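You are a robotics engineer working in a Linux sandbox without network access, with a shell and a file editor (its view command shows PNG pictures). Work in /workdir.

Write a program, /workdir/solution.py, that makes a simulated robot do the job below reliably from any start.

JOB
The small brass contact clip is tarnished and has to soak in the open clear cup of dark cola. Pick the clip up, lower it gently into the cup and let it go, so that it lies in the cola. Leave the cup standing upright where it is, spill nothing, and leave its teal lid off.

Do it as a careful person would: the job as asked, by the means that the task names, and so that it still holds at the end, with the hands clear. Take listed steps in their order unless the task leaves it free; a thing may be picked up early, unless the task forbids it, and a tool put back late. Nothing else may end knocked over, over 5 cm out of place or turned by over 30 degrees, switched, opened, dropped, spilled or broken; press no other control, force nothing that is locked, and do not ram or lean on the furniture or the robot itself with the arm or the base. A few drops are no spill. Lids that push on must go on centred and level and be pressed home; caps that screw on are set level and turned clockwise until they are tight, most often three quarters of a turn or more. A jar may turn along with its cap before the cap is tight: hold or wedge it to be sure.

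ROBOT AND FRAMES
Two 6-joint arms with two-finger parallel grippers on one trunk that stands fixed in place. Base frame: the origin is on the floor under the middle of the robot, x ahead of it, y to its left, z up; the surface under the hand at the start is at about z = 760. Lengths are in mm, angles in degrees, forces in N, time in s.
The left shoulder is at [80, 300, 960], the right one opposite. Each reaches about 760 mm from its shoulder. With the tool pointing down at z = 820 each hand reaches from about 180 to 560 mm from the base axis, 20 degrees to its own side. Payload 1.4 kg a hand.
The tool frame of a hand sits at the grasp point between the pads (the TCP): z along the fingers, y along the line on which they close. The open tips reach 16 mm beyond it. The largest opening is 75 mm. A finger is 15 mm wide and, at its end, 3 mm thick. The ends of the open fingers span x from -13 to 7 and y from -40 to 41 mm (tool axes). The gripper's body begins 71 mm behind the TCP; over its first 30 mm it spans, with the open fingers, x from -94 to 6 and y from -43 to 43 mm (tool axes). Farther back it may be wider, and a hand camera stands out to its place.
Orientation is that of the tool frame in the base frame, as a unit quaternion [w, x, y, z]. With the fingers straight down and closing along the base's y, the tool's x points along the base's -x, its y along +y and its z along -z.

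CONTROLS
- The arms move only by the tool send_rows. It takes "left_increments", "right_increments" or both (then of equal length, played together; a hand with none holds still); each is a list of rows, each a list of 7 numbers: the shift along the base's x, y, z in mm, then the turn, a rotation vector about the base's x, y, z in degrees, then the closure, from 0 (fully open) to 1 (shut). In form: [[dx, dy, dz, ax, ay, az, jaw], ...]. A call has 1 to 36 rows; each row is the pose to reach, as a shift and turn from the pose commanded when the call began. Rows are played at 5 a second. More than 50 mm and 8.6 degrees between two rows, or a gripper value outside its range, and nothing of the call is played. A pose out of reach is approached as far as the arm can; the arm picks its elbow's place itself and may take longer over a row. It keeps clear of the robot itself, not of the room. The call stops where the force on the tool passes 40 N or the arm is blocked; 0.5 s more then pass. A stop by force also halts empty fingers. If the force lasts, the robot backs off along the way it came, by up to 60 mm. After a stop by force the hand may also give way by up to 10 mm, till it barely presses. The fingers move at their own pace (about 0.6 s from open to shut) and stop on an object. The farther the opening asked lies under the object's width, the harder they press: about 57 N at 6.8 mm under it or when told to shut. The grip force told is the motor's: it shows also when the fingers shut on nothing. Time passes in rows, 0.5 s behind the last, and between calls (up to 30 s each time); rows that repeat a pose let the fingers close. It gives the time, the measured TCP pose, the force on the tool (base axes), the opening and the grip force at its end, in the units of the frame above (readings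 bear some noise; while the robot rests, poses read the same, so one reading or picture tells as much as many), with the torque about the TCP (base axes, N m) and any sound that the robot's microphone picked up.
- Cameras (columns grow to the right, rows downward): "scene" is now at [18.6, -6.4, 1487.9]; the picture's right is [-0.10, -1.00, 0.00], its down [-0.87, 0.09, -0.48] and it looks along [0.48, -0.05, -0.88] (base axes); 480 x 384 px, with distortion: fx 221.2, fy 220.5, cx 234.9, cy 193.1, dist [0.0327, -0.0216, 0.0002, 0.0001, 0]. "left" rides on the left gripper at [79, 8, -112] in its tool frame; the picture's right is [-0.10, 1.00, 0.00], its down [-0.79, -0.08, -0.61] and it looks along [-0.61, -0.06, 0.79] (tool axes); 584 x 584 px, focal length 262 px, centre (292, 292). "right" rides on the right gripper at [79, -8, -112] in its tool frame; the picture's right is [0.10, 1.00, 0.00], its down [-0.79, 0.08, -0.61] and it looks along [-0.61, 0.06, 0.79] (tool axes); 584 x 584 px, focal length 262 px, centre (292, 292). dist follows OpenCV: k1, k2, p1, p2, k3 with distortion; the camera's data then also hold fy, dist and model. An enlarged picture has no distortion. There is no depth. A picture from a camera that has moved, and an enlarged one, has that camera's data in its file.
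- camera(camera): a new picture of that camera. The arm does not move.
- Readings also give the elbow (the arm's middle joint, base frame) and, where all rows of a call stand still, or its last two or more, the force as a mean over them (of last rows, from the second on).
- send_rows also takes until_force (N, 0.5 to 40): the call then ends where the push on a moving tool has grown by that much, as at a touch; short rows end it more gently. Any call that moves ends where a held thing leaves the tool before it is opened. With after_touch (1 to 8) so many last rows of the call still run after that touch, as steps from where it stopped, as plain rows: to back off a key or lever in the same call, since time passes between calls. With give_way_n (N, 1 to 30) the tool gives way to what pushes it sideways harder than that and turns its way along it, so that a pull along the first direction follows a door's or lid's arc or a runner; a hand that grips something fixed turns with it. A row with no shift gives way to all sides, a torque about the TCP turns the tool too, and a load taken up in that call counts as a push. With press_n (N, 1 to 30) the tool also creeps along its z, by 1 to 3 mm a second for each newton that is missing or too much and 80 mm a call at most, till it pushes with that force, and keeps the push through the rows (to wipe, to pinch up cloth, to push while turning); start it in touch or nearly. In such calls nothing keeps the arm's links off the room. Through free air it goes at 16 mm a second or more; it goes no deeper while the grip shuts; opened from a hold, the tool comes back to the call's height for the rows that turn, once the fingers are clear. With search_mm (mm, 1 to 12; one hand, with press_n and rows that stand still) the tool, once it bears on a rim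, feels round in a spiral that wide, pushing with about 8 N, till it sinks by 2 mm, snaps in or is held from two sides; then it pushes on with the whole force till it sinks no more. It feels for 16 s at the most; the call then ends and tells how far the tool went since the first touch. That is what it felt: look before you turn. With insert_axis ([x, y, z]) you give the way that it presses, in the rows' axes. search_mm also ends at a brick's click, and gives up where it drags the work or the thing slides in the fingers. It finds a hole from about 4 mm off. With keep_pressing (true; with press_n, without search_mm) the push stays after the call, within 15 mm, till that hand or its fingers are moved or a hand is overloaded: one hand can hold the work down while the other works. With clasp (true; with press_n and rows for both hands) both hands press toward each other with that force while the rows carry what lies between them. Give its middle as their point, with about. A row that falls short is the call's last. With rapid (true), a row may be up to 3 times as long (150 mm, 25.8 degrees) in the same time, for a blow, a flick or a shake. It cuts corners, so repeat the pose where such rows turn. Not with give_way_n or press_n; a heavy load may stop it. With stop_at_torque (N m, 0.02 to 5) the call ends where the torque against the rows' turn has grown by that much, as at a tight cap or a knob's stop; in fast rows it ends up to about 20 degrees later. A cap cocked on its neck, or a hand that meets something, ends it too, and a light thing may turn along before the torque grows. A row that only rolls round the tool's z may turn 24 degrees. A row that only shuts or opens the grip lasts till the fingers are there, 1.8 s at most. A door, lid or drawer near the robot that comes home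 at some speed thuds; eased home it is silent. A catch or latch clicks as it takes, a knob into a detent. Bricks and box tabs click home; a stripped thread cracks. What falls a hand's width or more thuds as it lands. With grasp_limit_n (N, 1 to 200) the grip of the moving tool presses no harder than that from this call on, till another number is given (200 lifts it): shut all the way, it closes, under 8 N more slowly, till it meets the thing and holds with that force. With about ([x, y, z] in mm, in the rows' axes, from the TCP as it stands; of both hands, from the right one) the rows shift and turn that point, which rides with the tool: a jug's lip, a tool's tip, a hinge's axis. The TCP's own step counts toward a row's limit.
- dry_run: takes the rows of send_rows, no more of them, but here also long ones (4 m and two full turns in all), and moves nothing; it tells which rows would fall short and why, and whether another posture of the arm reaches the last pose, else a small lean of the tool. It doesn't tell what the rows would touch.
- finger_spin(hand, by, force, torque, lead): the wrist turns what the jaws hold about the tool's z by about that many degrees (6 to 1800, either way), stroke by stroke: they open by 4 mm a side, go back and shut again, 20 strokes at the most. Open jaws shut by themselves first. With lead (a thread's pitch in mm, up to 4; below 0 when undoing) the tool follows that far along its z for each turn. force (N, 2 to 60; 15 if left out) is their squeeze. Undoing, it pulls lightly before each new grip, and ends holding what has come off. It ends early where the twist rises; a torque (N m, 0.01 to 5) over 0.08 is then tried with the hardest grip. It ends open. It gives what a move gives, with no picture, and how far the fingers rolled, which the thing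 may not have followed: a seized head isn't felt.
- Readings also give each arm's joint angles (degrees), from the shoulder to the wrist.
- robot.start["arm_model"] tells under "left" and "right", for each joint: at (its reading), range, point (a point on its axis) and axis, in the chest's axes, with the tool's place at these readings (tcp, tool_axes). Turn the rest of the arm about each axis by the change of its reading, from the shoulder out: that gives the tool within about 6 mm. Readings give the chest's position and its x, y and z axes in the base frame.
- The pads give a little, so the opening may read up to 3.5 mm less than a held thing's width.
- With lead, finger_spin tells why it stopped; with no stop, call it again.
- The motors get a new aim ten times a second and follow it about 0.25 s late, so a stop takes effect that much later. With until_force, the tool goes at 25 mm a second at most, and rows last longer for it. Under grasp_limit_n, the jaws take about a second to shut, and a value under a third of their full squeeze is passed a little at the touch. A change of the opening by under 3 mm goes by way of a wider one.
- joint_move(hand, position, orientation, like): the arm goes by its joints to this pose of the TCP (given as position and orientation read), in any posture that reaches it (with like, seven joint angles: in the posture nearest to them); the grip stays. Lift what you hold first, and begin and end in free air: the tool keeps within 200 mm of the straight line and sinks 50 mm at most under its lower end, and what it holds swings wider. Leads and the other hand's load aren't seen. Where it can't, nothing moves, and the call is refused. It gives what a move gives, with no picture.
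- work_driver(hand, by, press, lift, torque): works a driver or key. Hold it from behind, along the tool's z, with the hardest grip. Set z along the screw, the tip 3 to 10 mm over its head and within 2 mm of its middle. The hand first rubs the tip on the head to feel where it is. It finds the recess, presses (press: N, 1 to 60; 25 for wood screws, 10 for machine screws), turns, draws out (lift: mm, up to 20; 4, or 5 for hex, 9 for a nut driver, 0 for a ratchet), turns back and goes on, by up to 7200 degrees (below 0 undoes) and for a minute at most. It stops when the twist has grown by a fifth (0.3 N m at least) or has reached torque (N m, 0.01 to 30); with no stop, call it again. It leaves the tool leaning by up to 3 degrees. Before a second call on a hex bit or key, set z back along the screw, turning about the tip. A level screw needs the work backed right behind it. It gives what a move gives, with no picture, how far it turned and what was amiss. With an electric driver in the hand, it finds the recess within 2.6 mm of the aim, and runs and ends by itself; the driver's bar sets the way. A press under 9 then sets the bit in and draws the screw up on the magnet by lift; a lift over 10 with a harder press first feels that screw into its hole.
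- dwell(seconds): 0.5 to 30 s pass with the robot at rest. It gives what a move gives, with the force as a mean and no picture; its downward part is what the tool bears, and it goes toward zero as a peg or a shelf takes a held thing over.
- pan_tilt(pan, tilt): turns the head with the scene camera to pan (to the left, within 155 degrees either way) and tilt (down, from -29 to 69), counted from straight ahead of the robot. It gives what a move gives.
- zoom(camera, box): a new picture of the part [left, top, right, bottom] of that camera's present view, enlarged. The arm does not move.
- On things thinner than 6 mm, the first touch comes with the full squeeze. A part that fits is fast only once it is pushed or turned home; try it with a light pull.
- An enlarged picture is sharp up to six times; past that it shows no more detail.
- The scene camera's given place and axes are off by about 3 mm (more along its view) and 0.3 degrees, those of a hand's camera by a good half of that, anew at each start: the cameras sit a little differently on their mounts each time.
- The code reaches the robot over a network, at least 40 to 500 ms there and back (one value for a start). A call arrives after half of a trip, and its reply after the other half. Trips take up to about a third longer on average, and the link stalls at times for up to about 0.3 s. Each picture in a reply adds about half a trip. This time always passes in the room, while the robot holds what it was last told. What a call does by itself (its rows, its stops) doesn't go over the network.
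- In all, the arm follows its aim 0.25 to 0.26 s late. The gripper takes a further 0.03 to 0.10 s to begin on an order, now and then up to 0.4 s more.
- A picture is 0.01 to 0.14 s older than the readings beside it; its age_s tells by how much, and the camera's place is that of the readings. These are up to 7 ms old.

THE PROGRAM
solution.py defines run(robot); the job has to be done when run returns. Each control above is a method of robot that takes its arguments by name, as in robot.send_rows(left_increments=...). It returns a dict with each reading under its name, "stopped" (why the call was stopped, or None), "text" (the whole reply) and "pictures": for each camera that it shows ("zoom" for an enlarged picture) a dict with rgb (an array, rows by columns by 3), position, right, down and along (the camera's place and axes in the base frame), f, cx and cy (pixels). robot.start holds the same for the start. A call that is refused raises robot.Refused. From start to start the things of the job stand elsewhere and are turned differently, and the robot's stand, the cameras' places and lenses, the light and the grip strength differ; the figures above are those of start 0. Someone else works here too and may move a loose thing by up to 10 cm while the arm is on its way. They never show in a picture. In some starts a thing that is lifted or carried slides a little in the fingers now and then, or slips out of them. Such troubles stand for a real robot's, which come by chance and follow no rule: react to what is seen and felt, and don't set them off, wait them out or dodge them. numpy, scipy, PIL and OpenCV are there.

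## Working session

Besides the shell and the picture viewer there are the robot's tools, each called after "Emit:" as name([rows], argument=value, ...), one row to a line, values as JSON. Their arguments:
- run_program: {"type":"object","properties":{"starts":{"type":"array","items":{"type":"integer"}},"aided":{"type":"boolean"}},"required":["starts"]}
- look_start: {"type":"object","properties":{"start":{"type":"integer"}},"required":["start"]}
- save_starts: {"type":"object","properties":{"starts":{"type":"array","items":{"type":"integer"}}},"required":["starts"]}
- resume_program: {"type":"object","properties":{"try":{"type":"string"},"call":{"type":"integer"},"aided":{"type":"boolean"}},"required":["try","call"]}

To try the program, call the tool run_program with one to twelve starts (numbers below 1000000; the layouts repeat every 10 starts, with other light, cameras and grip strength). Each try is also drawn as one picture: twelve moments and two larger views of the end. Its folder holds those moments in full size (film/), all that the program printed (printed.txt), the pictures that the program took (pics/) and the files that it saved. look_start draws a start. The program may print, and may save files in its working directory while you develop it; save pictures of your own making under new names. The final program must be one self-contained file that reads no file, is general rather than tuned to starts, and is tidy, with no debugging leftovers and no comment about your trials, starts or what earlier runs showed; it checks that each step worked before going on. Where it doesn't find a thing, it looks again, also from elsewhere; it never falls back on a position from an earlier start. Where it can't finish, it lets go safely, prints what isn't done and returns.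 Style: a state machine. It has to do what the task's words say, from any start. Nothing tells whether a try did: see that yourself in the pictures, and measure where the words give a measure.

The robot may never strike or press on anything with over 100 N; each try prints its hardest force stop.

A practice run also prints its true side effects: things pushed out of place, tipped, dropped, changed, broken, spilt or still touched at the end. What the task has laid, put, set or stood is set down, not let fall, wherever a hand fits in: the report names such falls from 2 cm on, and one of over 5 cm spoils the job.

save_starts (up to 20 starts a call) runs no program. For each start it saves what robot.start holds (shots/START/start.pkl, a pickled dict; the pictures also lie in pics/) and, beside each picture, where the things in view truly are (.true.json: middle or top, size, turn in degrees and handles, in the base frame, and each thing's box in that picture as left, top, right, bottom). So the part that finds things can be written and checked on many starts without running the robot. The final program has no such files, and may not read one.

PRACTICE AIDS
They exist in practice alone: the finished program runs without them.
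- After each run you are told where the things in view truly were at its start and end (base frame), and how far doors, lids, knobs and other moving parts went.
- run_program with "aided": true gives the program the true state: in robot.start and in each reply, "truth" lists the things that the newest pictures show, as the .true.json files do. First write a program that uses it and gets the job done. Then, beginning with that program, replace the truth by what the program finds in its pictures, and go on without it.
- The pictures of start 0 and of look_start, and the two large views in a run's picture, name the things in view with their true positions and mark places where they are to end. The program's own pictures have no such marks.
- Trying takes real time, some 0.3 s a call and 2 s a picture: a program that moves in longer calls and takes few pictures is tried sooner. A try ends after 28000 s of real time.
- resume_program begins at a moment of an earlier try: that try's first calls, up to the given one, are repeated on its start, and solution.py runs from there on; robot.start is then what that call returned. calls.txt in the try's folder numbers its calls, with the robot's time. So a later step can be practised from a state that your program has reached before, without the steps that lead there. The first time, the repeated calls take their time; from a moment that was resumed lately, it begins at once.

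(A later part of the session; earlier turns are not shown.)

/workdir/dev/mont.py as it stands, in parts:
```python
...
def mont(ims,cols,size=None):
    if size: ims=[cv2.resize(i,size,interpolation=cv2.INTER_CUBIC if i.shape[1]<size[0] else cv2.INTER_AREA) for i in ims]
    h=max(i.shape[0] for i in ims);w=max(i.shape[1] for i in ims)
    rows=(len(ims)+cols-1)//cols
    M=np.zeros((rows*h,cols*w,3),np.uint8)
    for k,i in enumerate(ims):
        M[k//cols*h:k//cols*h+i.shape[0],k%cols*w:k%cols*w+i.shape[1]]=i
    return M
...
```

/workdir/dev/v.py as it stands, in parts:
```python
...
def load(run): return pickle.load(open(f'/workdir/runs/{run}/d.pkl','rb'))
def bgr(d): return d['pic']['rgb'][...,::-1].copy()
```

```bash
cd /workdir; cat dev/kin.py; echo ------; cat dev/t.py; echo ------; cat dev/t2.py; echo -----; cat dev/lib0.py; echo ----; cat dev/v.py; cat solution.py
```

```text
class Kin:
    def __init__(s,start,hand):
        m=start['arm_model'][hand]
        use=[i for i,r in enumerate(m['range']) if r[1]>r[0]]
        s.use=use
        s.at=np.array(m['at'])[use];s.rng=np.array(m['range'])[use]
        o=np.array(start['chest position'])
        s.pt=np.array(m['point'])[use]+o;s.ax=np.array(m['axis'])[use]
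        s.ax/=np.linalg.norm(s.ax,axis=1)[:,None]
        s.tcp=np.array(m['tcp'])+o;s.R0=Rot.from_matrix(np.array(m['tool_axes']).T).as_matrix()
    def fk(s,q):
        R=np.eye(3);t=np.zeros(3);A=[];P=[]
        for a,p,d in zip(s.ax,s.pt,np.radians(q-s.at)):
            A.append(R@a);P.append(R@p+t)
            r=cv2.Rodrigues(a*d)[0]
            t=t+R@(p-r@p);R=R@r
        x=R@s.tcp+t
        A=np.array(A);P=np.array(P)
        return x,R@s.R0,np.vstack([np.cross(A,x-P).T,200*A.T])
    def ik(s,p,R,q=None):
        q=s.at.copy() if q is None else q.copy()
        for i in range(60):
            x,r,J=s.fk(q)
            e=np.r_[p-x,200*cv2.Rodrigues(R@r.T)[0].ravel()]
            if np.linalg.norm(e)<.1: break
            d=np.linalg.solve(J.T@J+100*np.eye(6),J.T@e)
            d*=min(1,.3/np.abs(d).max())
            q=np.clip(q+np.degrees(d),s.rng[:,0],s.rng[:,1])
        return q,np.linalg.norm(e)
def att(head,tilt): return rv(0,0,head)*rv(0,-tilt,0)*DOWN
------
from v import *
from vis import *
np.set_printoptions(precision=2,suppress=True,linewidth=170)
ims=[];res=[];mo=[]
for s in range(10):
    D=pickle.load(open(f'dev/d{s}.pkl','rb'));out=[]
    for d in D:
        if d['tag'] in('hclip','hcup','start') and s in(2,3): print((Pose(d['p'],d['R']).inverse()*View(d['pic']).pose).p)
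        if d['tag'] in('zcup','hcup'):
            V=View(d['pic'])
            if 'cam' in d: V.pose=Pose(*d['cam'])
            c=np.array(d['truth']['drinking cup']['centre'][:2])
            r=fit_cup(V,c);r=r and fit_cup(V,r[0][:2])
            if r is None: print(s,d['tag'],None);continue
            x,q,outline,wall,black=r
            out.append('%s %s %d/%d'%(x-[*c,0],np.round(q,1),wall,black))
            parts=outline(x);o=[edge_offsets(V,*p,3) for p in parts]
            px=np.concatenate([p[1] for p in parts]);n=np.concatenate([p[2] for p in parts])
            m=np.array([COLA_FOOT,COLA_TOP,RIM_INSIDE])
            J=np.column_stack([((np.concatenate([p[1] for p in outline(x,m+.05*u)])-px)*n).sum(1)/.05 for u in np.eye(3)])
            Jx=np.column_stack([((np.concatenate([p[1] for p in outline(x+.05*u)])-px)*n).sum(1)/.05 for u in np.eye(3)])
            res.append((J,np.concatenate([a for a,b in o]),np.clip(np.concatenate([b for a,b in o])/.3,0,1),Jx,s,x.copy()))
            if s in(2,4,5,6):
                u=px.mean(0);h=75;x0,y0=u-h;k=2
                im=cv2.warpAffine(bgr(d),np.array([[k,0,-x0*k],[0,k,-y0*k]]),(300,300),flags=cv2.INTER_CUBIC)
                for p in px: cv2.circle(im,tuple(((p-[x0,y0])*k).round().astype(int)),1,(0,0,255),-1)
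                ims.append(im)
    print(s,' | '.join(out))
x0=np.array([[r[5] for r in res if r[4]==s][0][:2] for s in range(10)])
f=least_squares(lambda d:np.concatenate([w_*(J@d[:3]+Jx@(np.r_[x0[s]+d[4+2*s:6+2*s],d[3]]-x)-o) for J,o,w_,Jx,s,x in res]),np.zeros(24),loss='cauchy',f_scale=.5)
print(f.x[:4],np.median(abs(f.fun)))
cv2.imwrite('dev/m1.png',mont(ims,6))
------
from v import *
from vis import *
np.set_printoptions(precision=1,suppress=True,linewidth=170)
from scipy.optimize import minimize
def brass(rgb):
    L=np.log(cv2.GaussianBlur(rgb.astype(np.float32),(0,0),.7)+8)
    rb=L[...,0]-L[...,2];rg=L[...,0]-L[...,1];bg=L[...,2]-L[...,1]
    green=rg<-.15
    c=np.median(rb[green])
    return (rb-c>.4)&(rg-c/2>-.17)&(bg+c/2<-.3),c
S=[];ims=[]
for s in range(10):
    D=pickle.load(open(f'dev/d{s}.pkl','rb'))
    for i,d in enumerate(D):
        if d['tag'] in('zclip','hzclip','tile'):
            V=View(d['pic'])
            if d['tag']=='hzclip':
                if s in (0,1,4,8): continue
                V.pose=Pose(*D[i-1]['cam'])
            if 'brass contact clip' not in d['truth']: continue
            t=d['truth']['brass contact clip'];c=np.array(t['centre'])
            u=V.project(c);k=V.focal[0]/np.linalg.norm(c-V.pose.p)
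            if not V.holds(u): continue
            m,cast=brass(V.rgb)
            yy,xx=np.nonzero(m);near=np.hypot(xx-u[0],yy-u[1])<24*k
            pts=np.c_[xx,yy][near]
            if len(pts)==0: print(s,d['tag'],'none');continue
            S.append((V,pts,t,d['tag'],s))
            u=pts.mean(0);h=13*k;x0,y0=u-h;kk=150/(2*h)
            A=np.array([[kk,0,-x0*kk],[0,kk,-y0*kk]])
            im=cv2.warpAffine(bgr(d),A,(150,150),flags=cv2.INTER_CUBIC)
            mm=cv2.warpAffine(m.astype(np.uint8)*255,A,(150,150))>127
            cs,_=cv2.findContours(mm.astype(np.uint8),cv2.RETR_LIST,cv2.CHAIN_APPROX_NONE)
            cv2.drawContours(im,cs,-1,(255,0,255),1);cv2.putText(im,'%d %.2f'%(s,cast),(0,12),0,.4,(0,0,0))
            ims.append(im)
cv2.imwrite('dev/m1.png',mont(ims,9))
dirs=np.array([[np.cos(a),np.sin(a)] for a in np.linspace(0,2*np.pi,24,endpoint=False)])
def model(m):
    w,yc,zc,y0,y1,zm,wt,zt,tab,ym,wm=m
    P=[[sx*w,y,z] for sx in(-1,1) for y,z in((yc,0),(yc,zc),(y0,0))]
    P+=[[sx*wm,y,zm] for sx in(-1,1) for y in(y0,y1)]+[[sx*wt,y,zt] for sx in(-1,1) for y in(y0+ym,y1-ym)]+[[-tab,y0,0],[-tab,y1,0]]
    return np.array(P)
H=[x for x in S if x[3]=='hzclip']
def res(x):
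    M=model(x[:11]);r=[]
    for j,(V,pts,t,_,s) in enumerate(H):
        c=np.array([*x[11+2*j:13+2*j],760]);k=V.focal[0]/np.linalg.norm(c-V.pose.p)
        u=V.project(M@rot([0,0,t['yaw']]).T+c)
        r.append(((u@dirs.T).max(0)-(pts@dirs.T).max(0))/k)
    return np.r_[np.concatenate(r),x[1]+x[3]]
x=np.r_[5,7,5.5,-7,-1,6,3,9.5,7,1,5,np.concatenate([h[0].on_plane(h[1].mean(0),765)[:2] for h in H])]
f=least_squares(res,x,loss='soft_l1',f_scale=.3);print(f.x[:11],np.std(f.fun));print(model(f.x[:11]))
-----
import numpy as np, pickle, cv2
from scipy.spatial.transform import Rotation as Rot
np.set_printoptions(precision=2,suppress=True,linewidth=160)
def proj(p,X):
    d=np.array(X,float)-p['position']
    x,y,z=d@p['right'],d@p['down'],d@p['along']
    x=x/z;y=y/z
    k=p.get('dist',[0,0,0,0,0]); r2=x*x+y*y; s=1+k[0]*r2+k[1]*r2*r2
    return np.stack([p['cx']+p['f']*x*s,p['cy']+p.get('fy',p['f'])*y*s],-1)
def qR(q): return Rot.from_quat([q[1],q[2],q[3],q[0]])
DOWN=Rot.from_matrix(np.diag([-1.,1,-1]))
def rv(x,y,z): return Rot.from_rotvec([x,y,z],degrees=True)
class Arm:
    def __init__(s,robot,hand):
        s.r=robot;s.h=hand;s.last=robot.start;s.jaw=0
    @property
    def p(s): return np.array(s.last[s.h+'_position'])
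    @property
    def R(s): return qR(s.last[s.h+'_orientation'])
    def go(s,p=None,R=None,jaw=None,step=30,turn=6,hold=1,**kw):
        d=np.zeros(3) if p is None else np.array(p,float)-s.p
        w=np.zeros(3) if R is None else (R*s.R.inv()).as_rotvec(degrees=True)
        if jaw is not None: s.jaw=jaw
        n=int(max(1,np.ceil(np.linalg.norm(d)/step),np.ceil(np.linalg.norm(w)/turn)))
        n=min(n,36-hold)
        rows=[[*(d*min(k,n)/n),*(w*min(k,n)/n),s.jaw] for k in range(1,n+1+hold)]
        s.last=s.r.send_rows(**{s.h+'_increments':[[float(x) for x in r] for r in rows]},**kw)
        if s.last['stopped']: print('STOPPED',s.last['stopped'])
        return s.last
    def show(s,tag=''):
        l=s.last;h=s.h
        print(tag,'t',l['time'],'p',s.p,'rot',(s.R*DOWN.inv()).as_rotvec(degrees=True),'F',l[h+'_wrist_force'],'w',l[h+'_width'],l[h+'_grasp_force'],'q',l[h+'_joint angles'])
def zoom_at(robot,p,cam,X,h):
    u,v=proj(p,X); H,W=p['rgb'].shape[:2]; hw=h*W/H
    u=np.clip(u,hw,W-hw);v=np.clip(v,h,H-h)
    return robot.zoom(camera=cam,box=[float(u-hw),float(v-h),float(u+hw),float(v+h)])['pictures']['zoom']
----
import sys,pickle,cv2,numpy as np
from mont import mont
def load(run): return pickle.load(open(f'/workdir/runs/{run}/d.pkl','rb'))
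def bgr(d): return d['pic']['rgb'][...,::-1].copy()
import numpy as np, pickle, cv2
from scipy.spatial.transform import Rotation as Rot
np.set_printoptions(precision=2,suppress=True,linewidth=160)
def proj(p,X):
    d=np.array(X,float)-p['position']
    x,y,z=d@p['right'],d@p['down'],d@p['along']
    x=x/z;y=y/z
    k=p.get('dist',[0,0,0,0,0]); r2=x*x+y*y; s=1+k[0]*r2+k[1]*r2*r2
    return np.stack([p['cx']+p['f']*x*s,p['cy']+p.get('fy',p['f'])*y*s],-1)
def qR(q): return Rot.from_quat([q[1],q[2],q[3],q[0]])
DOWN=Rot.from_matrix(np.diag([-1.,1,-1]))
def rv(x,y,z): return Rot.from_rotvec([x,y,z],degrees=True)
class Arm:
    def __init__(s,robot,hand):
        s.r=robot;s.h=hand;s.last=robot.start;s.jaw=0
    @property
    def p(s): return np.array(s.last[s.h+'_position'])
    @property
    def R(s): return qR(s.last[s.h+'_orientation'])
    def go(s,p=None,R=None,jaw=None,step=30,turn=6,hold=1,**kw):
        d=np.zeros(3) if p is None else np.array(p,float)-s.p
        w=np.zeros(3) if R is None else (R*s.R.inv()).as_rotvec(degrees=True)
        if jaw is not None: s.jaw=jaw
        n=int(max(1,np.ceil(np.linalg.norm(d)/step),np.ceil(np.linalg.norm(w)/turn)))
        n=min(n,36-hold)
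        rows=[[*(d*min(k,n)/n),*(w*min(k,n)/n),s.jaw] for k in range(1,n+1+hold)]
        s.last=s.r.send_rows(**{s.h+'_increments':[[float(x) for x in r] for r in rows]},**kw)
        if s.last['stopped']: print('STOPPED',s.last['stopped'])
        return s.last
    def show(s,tag=''):
        l=s.last;h=s.h
        print(tag,'t',l['time'],'p',s.p,'rot',(s.R*DOWN.inv()).as_rotvec(degrees=True),'F',l[h+'_wrist_force'],'w',l[h+'_width'],l[h+'_grasp_force'],'q',l[h+'_joint angles'])
def zoom_at(robot,p,cam,X,h):
    u,v=proj(p,X); H,W=p['rgb'].shape[:2]; hw=h*W/H
    u=np.clip(u,hw,W-hw);v=np.clip(v,h,H-h)
    return robot.zoom(camera=cam,box=[float(u-hw),float(v-h),float(u+hw),float(v+h)])['pictures']['zoom']
class Kin:
    def __init__(s,start,hand):
        m=start['arm_model'][hand]
        use=[i for i,r in enumerate(m['range']) if r[1]>r[0]]
        s.use=use
        s.at=np.array(m['at'])[use];s.rng=np.array(m['range'])[use]
        o=np.array(start['chest position'])
        s.pt=np.array(m['point'])[use]+o;s.ax=np.array(m['axis'])[use]
        s.ax/=np.linalg.norm(s.ax,axis=1)[:,None]
        s.tcp=np.array(m['tcp'])+o;s.R0=Rot.from_matrix(np.array(m['tool_axes']).T).as_matrix()
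    def fk(s,q):
        R=np.eye(3);t=np.zeros(3);A=[];P=[]
        for a,p,d in zip(s.ax,s.pt,np.radians(q-s.at)):
            A.append(R@a);P.append(R@p+t)
            r=cv2.Rodrigues(a*d)[0]
            t=t+R@(p-r@p);R=R@r
        x=R@s.tcp+t
        A=np.array(A);P=np.array(P)
        return x,R@s.R0,np.vstack([np.cross(A,x-P).T,200*A.T])
    def ik(s,p,R,q=None):
        q=s.at.copy() if q is None else q.copy()
        for i in range(60):
            x,r,J=s.fk(q)
            e=np.r_[p-x,200*cv2.Rodrigues(R@r.T)[0].ravel()]
            if np.linalg.norm(e)<.1: break
            d=np.linalg.solve(J.T@J+100*np.eye(6),J.T@e)
            d*=min(1,.3/np.abs(d).max())
            q=np.clip(q+np.degrees(d),s.rng[:,0],s.rng[:,1])
        return q,np.linalg.norm(e)
def att(head,tilt): return rv(0,0,head)*rv(0,-tilt,0)*DOWN
def run(robot):
    f=open('log.txt','w')
    A=Arm(robot,'left');K=Kin(robot.start,'left')
    for X,R in (((420,260,900),att(-10,20)),((630,290,880),att(0,35))):
        A.go(X,R,jaw=.6,hold=3)
        def q(): return K.ik(A.p,A.R.as_matrix(),np.array(A.last['left_joint angles'])[K.use])[0]
        qc=q()
        for sgn,n in ((1,6),(-1,6),(1,6),(.3,2),(.1,1),(-1,3),(-.3,1),(-.1,1)):
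            d=sgn*np.array([3,-3,-3,3,3,3.]);q0=q()
            x0,R0,_=K.fk(qc);rows=[]
            for k in range(n):
                x,Rk,_=K.fk(qc+d*(k+1)/n)
                rows.append([*map(float,x-x0),*map(float,Rot.from_matrix(Rk@R0.T).as_rotvec(degrees=True)),.6])
            A.last=robot.send_rows(left_increments=rows)
            qc=qc+d
            print(sgn,n,'lag',qc-q(),'moved',q()-q0,file=f)
        print(file=f)
    f.close()
```

View /workdir/start0/pics/000_scene.png

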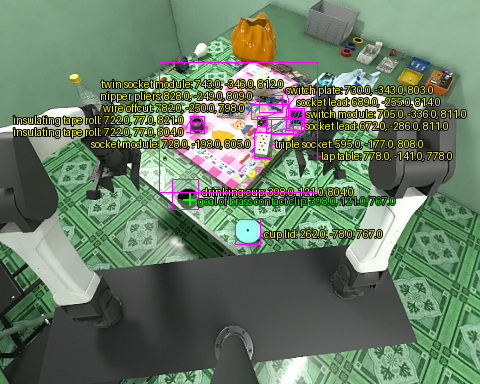

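```bash
cd /workdir; ls runs/005_start4 runs/005_start4/* | head -60; cat runs/005_start4/calls.txt | head -40; python3 -c "
import pickle
D=pickle.load(open('dev/d4.pkl','rb'))
for d in D: print(d['tag'],d['p'],d['w'],list(d['truth'].keys()) if d.get('truth') else None, d['pic']['rgb'].shape, d['pic']['f'])
print(D[0]['truth'])
s=pickle.load(open('shots/0/start.pkl','rb'))
print(s.keys()); print(s['arm_model']['left'])
"
```

```text
runs/005_start4/calls.txt
runs/005_start4/d.pkl
runs/005_start4/film.png
runs/005_start4/printed.txt
runs/005_start4/solution.py

runs/005_start4:
calls.txt
d.pkl
film
film.png
pics
printed.txt
solution.py

runs/005_start4/film:
00_0s.png
01_0s.png
02_1s.png
03_1s.png
04_1s.png
05_7s.png
06_7s.png
07_12s.png
08_12s.png
09_12s.png
10_18s.png
11_18s.png

runs/005_start4/pics:
000_left.json
000_left.png
000_right.json
000_right.png
000_scene.json
000_scene.png
002_scene.json
002_scene.png
003_zoom.json
003_zoom.png
004_zoom.json
004_zoom.png
005_zoom.json
005_zoom.png
006_zoom.json
006_zoom.png
007_zoom.json
007_zoom.png
011_left.json
011_left.png
013_left.json
013_left.png
014_zoom.json
014_zoom.png
016_left.json
016_left.png
017_zoom.json
017_zoom.png
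021_left.json
021_left.png
1 1.3 s pan_tilt
2 1.4 s camera
3 1.7 s zoom
4 1.9 s zoom
5 2.2 s zoom
6 2.4 s zoom
7 2.7 s zoom
8 3.9 s send_rows
9 6.7 s send_rows
10 6.9 s camera
11 8.5 s send_rows
12 8.6 s camera
13 8.9 s zoom
14 10.2 s send_rows
15 10.4 s camera
16 10.6 s zoom
17 12.4 s send_rows
18 15.3 s send_rows
19 15.4 s camera
20 17.0 s send_rows
21 17.1 s camera
22 17.4 s zoom
start [397.6 299.1 885.4] 74.9 ['brass contact clip', 'drinking cup', 'cup lid', 'triple socket', 'socket lead', 'switch module', 'jumper wire', 'switch plate', 'long screw', 'twin socket module', 'insulating tape roll', 'socket module'] (584, 584, 3) 261.6
scene [397.6 299.1 885.4] 74.9 ['brass contact clip', 'drinking cup', 'cup lid', 'triple socket', 'socket lead', 'switch module', 'jumper wire', 'switch plate', 'long screw', 'twin socket module', 'insulating tape roll', 'socket module'] (384, 480, 3) 205.5
tile [397.6 299.1 885.4] 74.9 ['brass contact clip', 'drinking cup', 'cup lid', 'triple socket', 'socket lead', 'switch module', 'jumper wire', 'switch plate', 'long screw', 'twin socket module', 'insulating tape roll', 'socket module'] (384, 480, 3) 616.2
tile [397.6 299.1 885.4] 74.9 ['brass contact clip', 'drinking cup', 'cup lid', 'triple socket', 'socket lead', 'switch module', 'jumper wire', 'switch plate', 'long screw', 'twin socket module', 'insulating tape roll', 'socket module'] (384, 480, 3) 616.6
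t6 [397.6 299.1 885.4] 74.9 ['brass contact clip', 'drinking cup', 'cup lid', 'triple socket', 'socket lead', 'switch module', 'jumper wire', 'switch plate', 'long screw', 'twin socket module', 'insulating tape roll', 'socket module'] (384, 480, 3) 1095.4
zcup [397.6 299.1 885.4] 74.9 ['brass contact clip', 'drinking cup', 'cup lid', 'triple socket', 'socket lead', 'switch module', 'jumper wire', 'switch plate', 'long screw', 'twin socket module', 'insulating tape roll', 'socket module'] (384, 480, 3) 1092.7
zclip [397.6 299.1 885.4] 74.9 ['brass contact clip', 'drinking cup', 'cup lid', 'triple socket', 'socket lead', 'switch module', 'jumper wire', 'switch plate', 'long screw', 'twin socket module', 'insulating tape roll', 'socket module'] (384, 480, 3) 1095.4
hclip [656.3 287.3 884.4] 29.8 ['brass contact clip', 'drinking cup', 'cup lid', 'triple socket', 'socket lead', 'switch module', 'jumper wire', 'switch plate', 'long screw', 'twin socket module', 'insulating tape roll', 'socket module', 'link wire', 'silver-side wire tail', 'wired module', 'water bottle', 'socket plate', 'lid'] (584, 584, 3) 261.6
hclip [664.1 282.9 827.5] 29.8 ['brass contact clip', 'drinking cup', 'cup lid', 'triple socket', 'socket lead', 'switch module', 'jumper wire', 'switch plate', 'long screw', 'twin socket module', 'insulating tape roll', 'socket module', 'link wire', 'silver-side wire tail', 'wired module', 'water bottle', 'socket plate', 'lid', 'brass-side wire tail'] (584, 584, 3) 261.6
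hzclip [664.1 282.9 827.5] 29.8 ['brass contact clip', 'drinking cup', 'cup lid', 'triple socket', 'socket lead', 'switch module', 'jumper wire', 'switch plate', 'long screw', 'twin socket module', 'insulating tape roll', 'socket module', 'link wire', 'silver-side wire tail', 'wired module', 'water bottle', 'socket plate', 'lid', 'brass-side wire tail'] (584, 584, 3) 954.8
hclip [661.3 283.3 804.4] 29.8 ['brass contact clip', 'drinking cup', 'cup lid', 'triple socket', 'socket lead', 'switch module', 'jumper wire', 'switch plate', 'long screw', 'twin socket module', 'insulating tape roll', 'socket module', 'link wire', 'silver-side wire tail', 'wired module', 'water bottle', 'socket plate', 'lid', 'brass-side wire tail'] (584, 584, 3) 261.6
hzclip [661.3 283.3 804.4] 29.8 ['brass contact clip', 'drinking cup', 'cup lid', 'triple socket', 'socket lead', 'switch module', 'jumper wire', 'switch plate', 'long screw', 'twin socket module', 'insulating tape roll', 'socket module', 'link wire', 'silver-side wire tail', 'wired module', 'water bottle', 'socket plate', 'lid', 'brass-side wire tail'] (584, 584, 3) 954.8
hcup [450.3 175.3 915.1] 8.3 ['brass contact clip', 'drinking cup', 'cup lid', 'triple socket', 'socket lead', 'switch module', 'jumper wire', 'switch plate', 'long screw', 'twin socket module', 'insulating tape roll', 'socket module', 'link wire', 'silver-side wire tail', 'wired module', 'water bottle', 'socket plate', 'lid', 'brass-side wire tail'] (584, 584, 3) 261.6
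hcup [450.8 174.1 882.5] 8.3 ['brass contact clip', 'drinking cup', 'cup lid', 'triple socket', 'socket lead', 'switch module', 'jumper wire', 'switch plate', 'long screw', 'twin socket module', 'insulating tape roll', 'socket module', 'link wire', 'silver-side wire tail', 'wired module', 'water bottle', 'socket plate', 'lid', 'brass-side wire tail'] (584, 584, 3) 261.6
scup [450.8 174.1 882.5] 8.3 ['brass contact clip', 'drinking cup', 'cup lid', 'triple socket', 'socket lead', 'switch module', 'jumper wire', 'switch plate', 'long screw', 'twin socket module', 'insulating tape roll', 'socket module', 'link wire', 'silver-side wire tail', 'wired module', 'water bottle', 'socket plate', 'lid', 'brass-side wire tail'] (384, 480, 3) 985.2
{'brass contact clip': {'name': 'brass contact clip', 'centre': [660.0, 284.0, 765.0], 'size': [12.0, 14.0, 10.0], 'yaw': -74.0, 'tilt': 0, 'foot_top_z': [760.0, 769.0]}, 'drinking cup': {'name': 'drinking cup', 'centre': [450.0, 174.0, 804.0], 'size': [82.0, 80.0, 88.0], 'yaw': -2.0, 'tilt': 0, 'foot_top_z': [760.0, 848.0]}, 'cup lid': {'name': 'cup lid', 'centre': [332.0, -7.0, 767.0], 'size': [92.0, 89.0, 14.0], 'yaw': -45.0, 'tilt': 0, 'foot_top_z': [760.0, 773.0]}, 'triple socket': {'name': 'triple socket', 'centre': [665.0, -106.0, 808.0], 'size': [110.0, 50.0, 24.0], 'yaw': -17.0, 'tilt': 0, 'foot_top_z': [796.0, 820.0]}, 'socket lead': {'name': 'socket lead', 'centre': [760.0, -184.0, 814.0], 'corners': [[716.0, -121.0, 805.0], [716.0, -121.0, 805.0], [783.0, -253.0, 816.0], [784.0, -253.0, 822.0]], 'top_z': 825.0}, 'switch module': {'name': 'switch module', 'centre': [776.0, -266.0, 811.0], 'size': [19.0, 46.0, 13.0], 'yaw': -14.0, 'tilt': 0, 'foot_top_z': [804.0, 817.0]}, 'jumper wire': {'name': 'jumper wire', 'centre': [799.0, -280.0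, 825.0], 'corners': [[824.0, -301.0, 817.0], [780.0, -259.0, 820.0], [779.0, -264.0, 826.0], [824.0, -301.0, 817.0]], 'top_z': 829.0}, 'switch plate': {'name': 'switch plate', 'centre': [800.0, -272.0, 803.0], 'size': [120.0, 74.0, 14.0], 'yaw': -14.0, 'tilt': 0, 'foot_top_z': [796.0, 810.0]}, 'long screw': {'name': 'long screw', 'centre': [782.0, -151.0, 798.0], 'size': [7.0, 7.0, 24.0], 'yaw': -51.0, 'tilt': 86, 'foot_top_z': [793.0, 804.0]}, 'twin socket module': {'name': 'twin socket module', 'centre': [813.0, -275.0, 812.0], 'size': [45.0, 48.0, 15.0], 'yaw': -14.0, 'tilt': 0, 'foot_top_z': [804.0, 819.0]}, 'insulating tape roll': {'name': 'insulating tape roll', 'centre': [792.0, 148.0, 804.0], 'size': [57.0, 57.0, 17.0], 'yaw': -45.0, 'tilt': 0, 'foot_top_z': [796.0, 813.0]}, 'socket module': {'name': 'socket module', 'centre': [798.0, -127.0, 805.0], 'size': [45.0, 22.0, 19.0], 'yaw': -40.0, 'tilt': 0, 'foot_top_z': [796.0, 815.0]}}
dict_keys(['stopped', 'text', 'time', 'left_position', 'left_orientation', 'left_wrist_force', 'left_torque', 'left_width', 'left_grasp_force', 'left_joint angles', 'left_elbow', 'right_position', 'right_orientation', 'right_wrist_force', 'right_torque', 'right_width', 'right_grasp_force', 'right_joint angles', 'right_elbow', 'chest position', 'chest axes', 'head pan, tilt', 'pictures', 'arm_model'])
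{'at': [0.32, 26.71, 0.0, 93.22, 59.94, 89.6, -0.31], 'range': [[-148.0, 173.0], [-88.0, 118.0], [0.0, 0.0], [2.0, 175.0], [-88.0, 88.0], [2.0, 178.0], [-118.0, 118.0]], 'point': [[60.0, 300.0, -40.9], [80.0, 299.9, 0.0], [80.0, 299.9, 0.0], [198.6, 299.2, 235.8], [440.9, 297.9, 165.6], [480.6, 297.7, 91.7], [441.2, 297.6, 56.3]], 'axis': [[0.0, 0.0, -1.0], [0.0055, 1.0, 0.0], [0.0, 0.0, 0.0], [0.0055, 1.0, 0.0], [0.0055, 1.0, 0.0], [1.0, -0.0055, 0.0023], [-0.0022, 0.0069, 1.0]], 'slides': [False, False, False, False, False, False, False], 'tcp': [397.4, 297.2, -74.8], 'tool_axes': [[-0.9999, 0.011, -0.0023], [0.011, 0.9999, -0.0069], [0.0022, -0.0069, -1.0]]}
```

```bash
cd /workdir; cat > dev/t3.py <<'E'
from v import *
ims=[]
for s in (4,7):
    D=pickle.load(open(f'dev/d{s}.pkl','rb'))
    for d in D:
        if d['tag'] in('hclip','hcup','hzclip'): ims.append(bgr(d))
ims=ims[:7]+ims[7:12]
cv2.imwrite('dev/m1.png',mont(ims,4,440))
E
cat dev/mont.py; python3 dev/t3.py
```

```text
import sys,cv2,numpy as np
def mont(ims,cols,size=None):
    if size: ims=[cv2.resize(i,size,interpolation=cv2.INTER_CUBIC if i.shape[1]<size[0] else cv2.INTER_AREA) for i in ims]
    h=max(i.shape[0] for i in ims);w=max(i.shape[1] for i in ims)
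    rows=(len(ims)+cols-1)//cols
    M=np.zeros((rows*h,cols*w,3),np.uint8)
    for k,i in enumerate(ims):
        M[k//cols*h:k//cols*h+i.shape[0],k%cols*w:k%cols*w+i.shape[1]]=i
    return M
if __name__=='__main__':
    out=sys.argv[1];cols=int(sys.argv[2]);w=int(sys.argv[3])
    ims=[cv2.imread(f) for f in sys.argv[4:]]
    ims=[cv2.resize(i,(w,int(i.shape[0]*w/i.shape[1])),interpolation=cv2.INTER_CUBIC if i.shape[1]<w else cv2.INTER_AREA) for i in ims]
    cv2.imwrite(out,mont(ims,cols))Traceback (most recent call last):
  File "/workdir/dev/t3.py", line 8, in <module>
    cv2.imwrite('dev/m1.png',mont(ims,4,440))
                             ~~~~^^^^^^^^^^^
  File "/workdir/dev/mont.py", line 3, in mont
    if size: ims=[cv2.resize(i,size,interpolation=cv2.INTER_CUBIC if i.shape[1]<size[0] else cv2.INTER_AREA) for i in ims]
                                                                                ~~~~^^^
TypeError: 'int' object is not subscriptable
```

View /workdir/dev/m1.png

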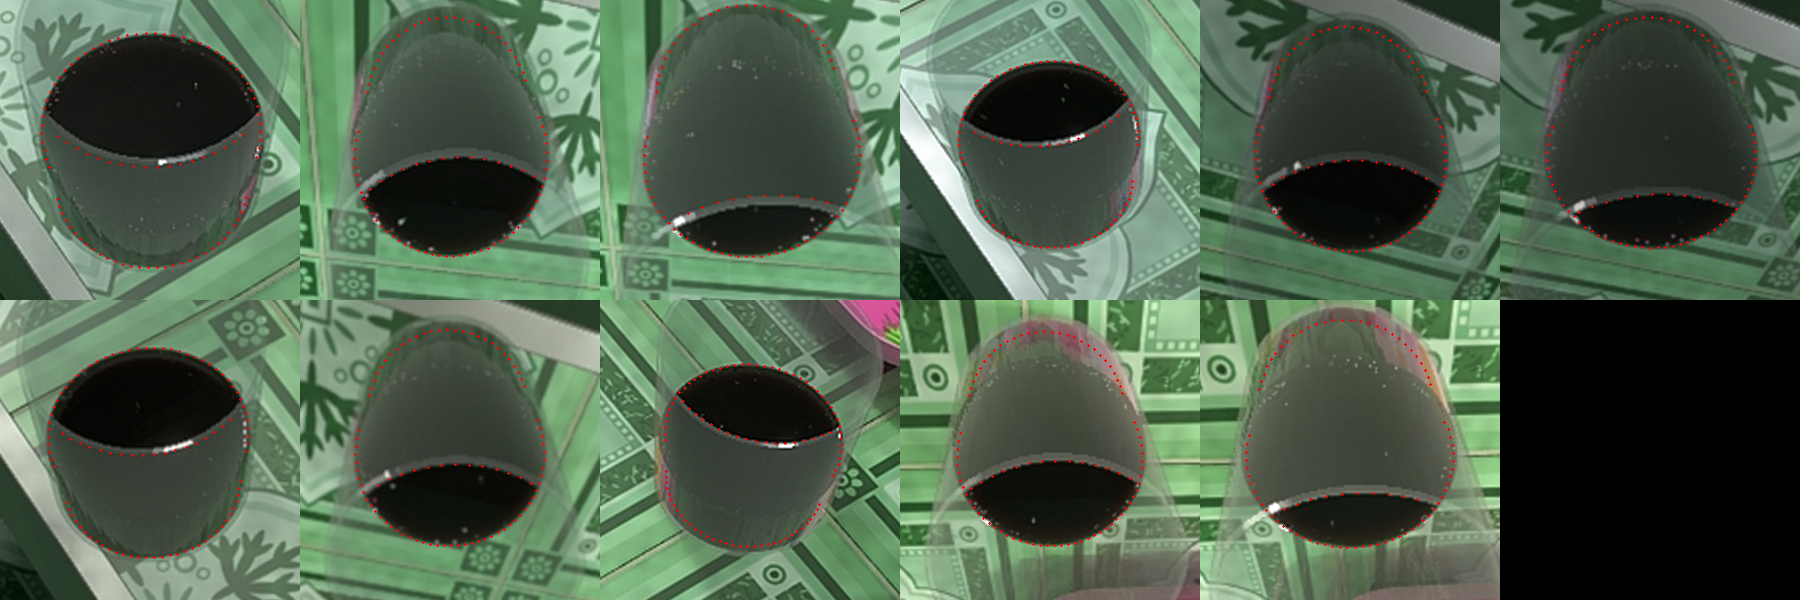

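```bash
cd /workdir; sed -i 's/4,440)/4,(440,440))/' dev/t3.py; python3 dev/t3.py
```

```text
(no output)
```

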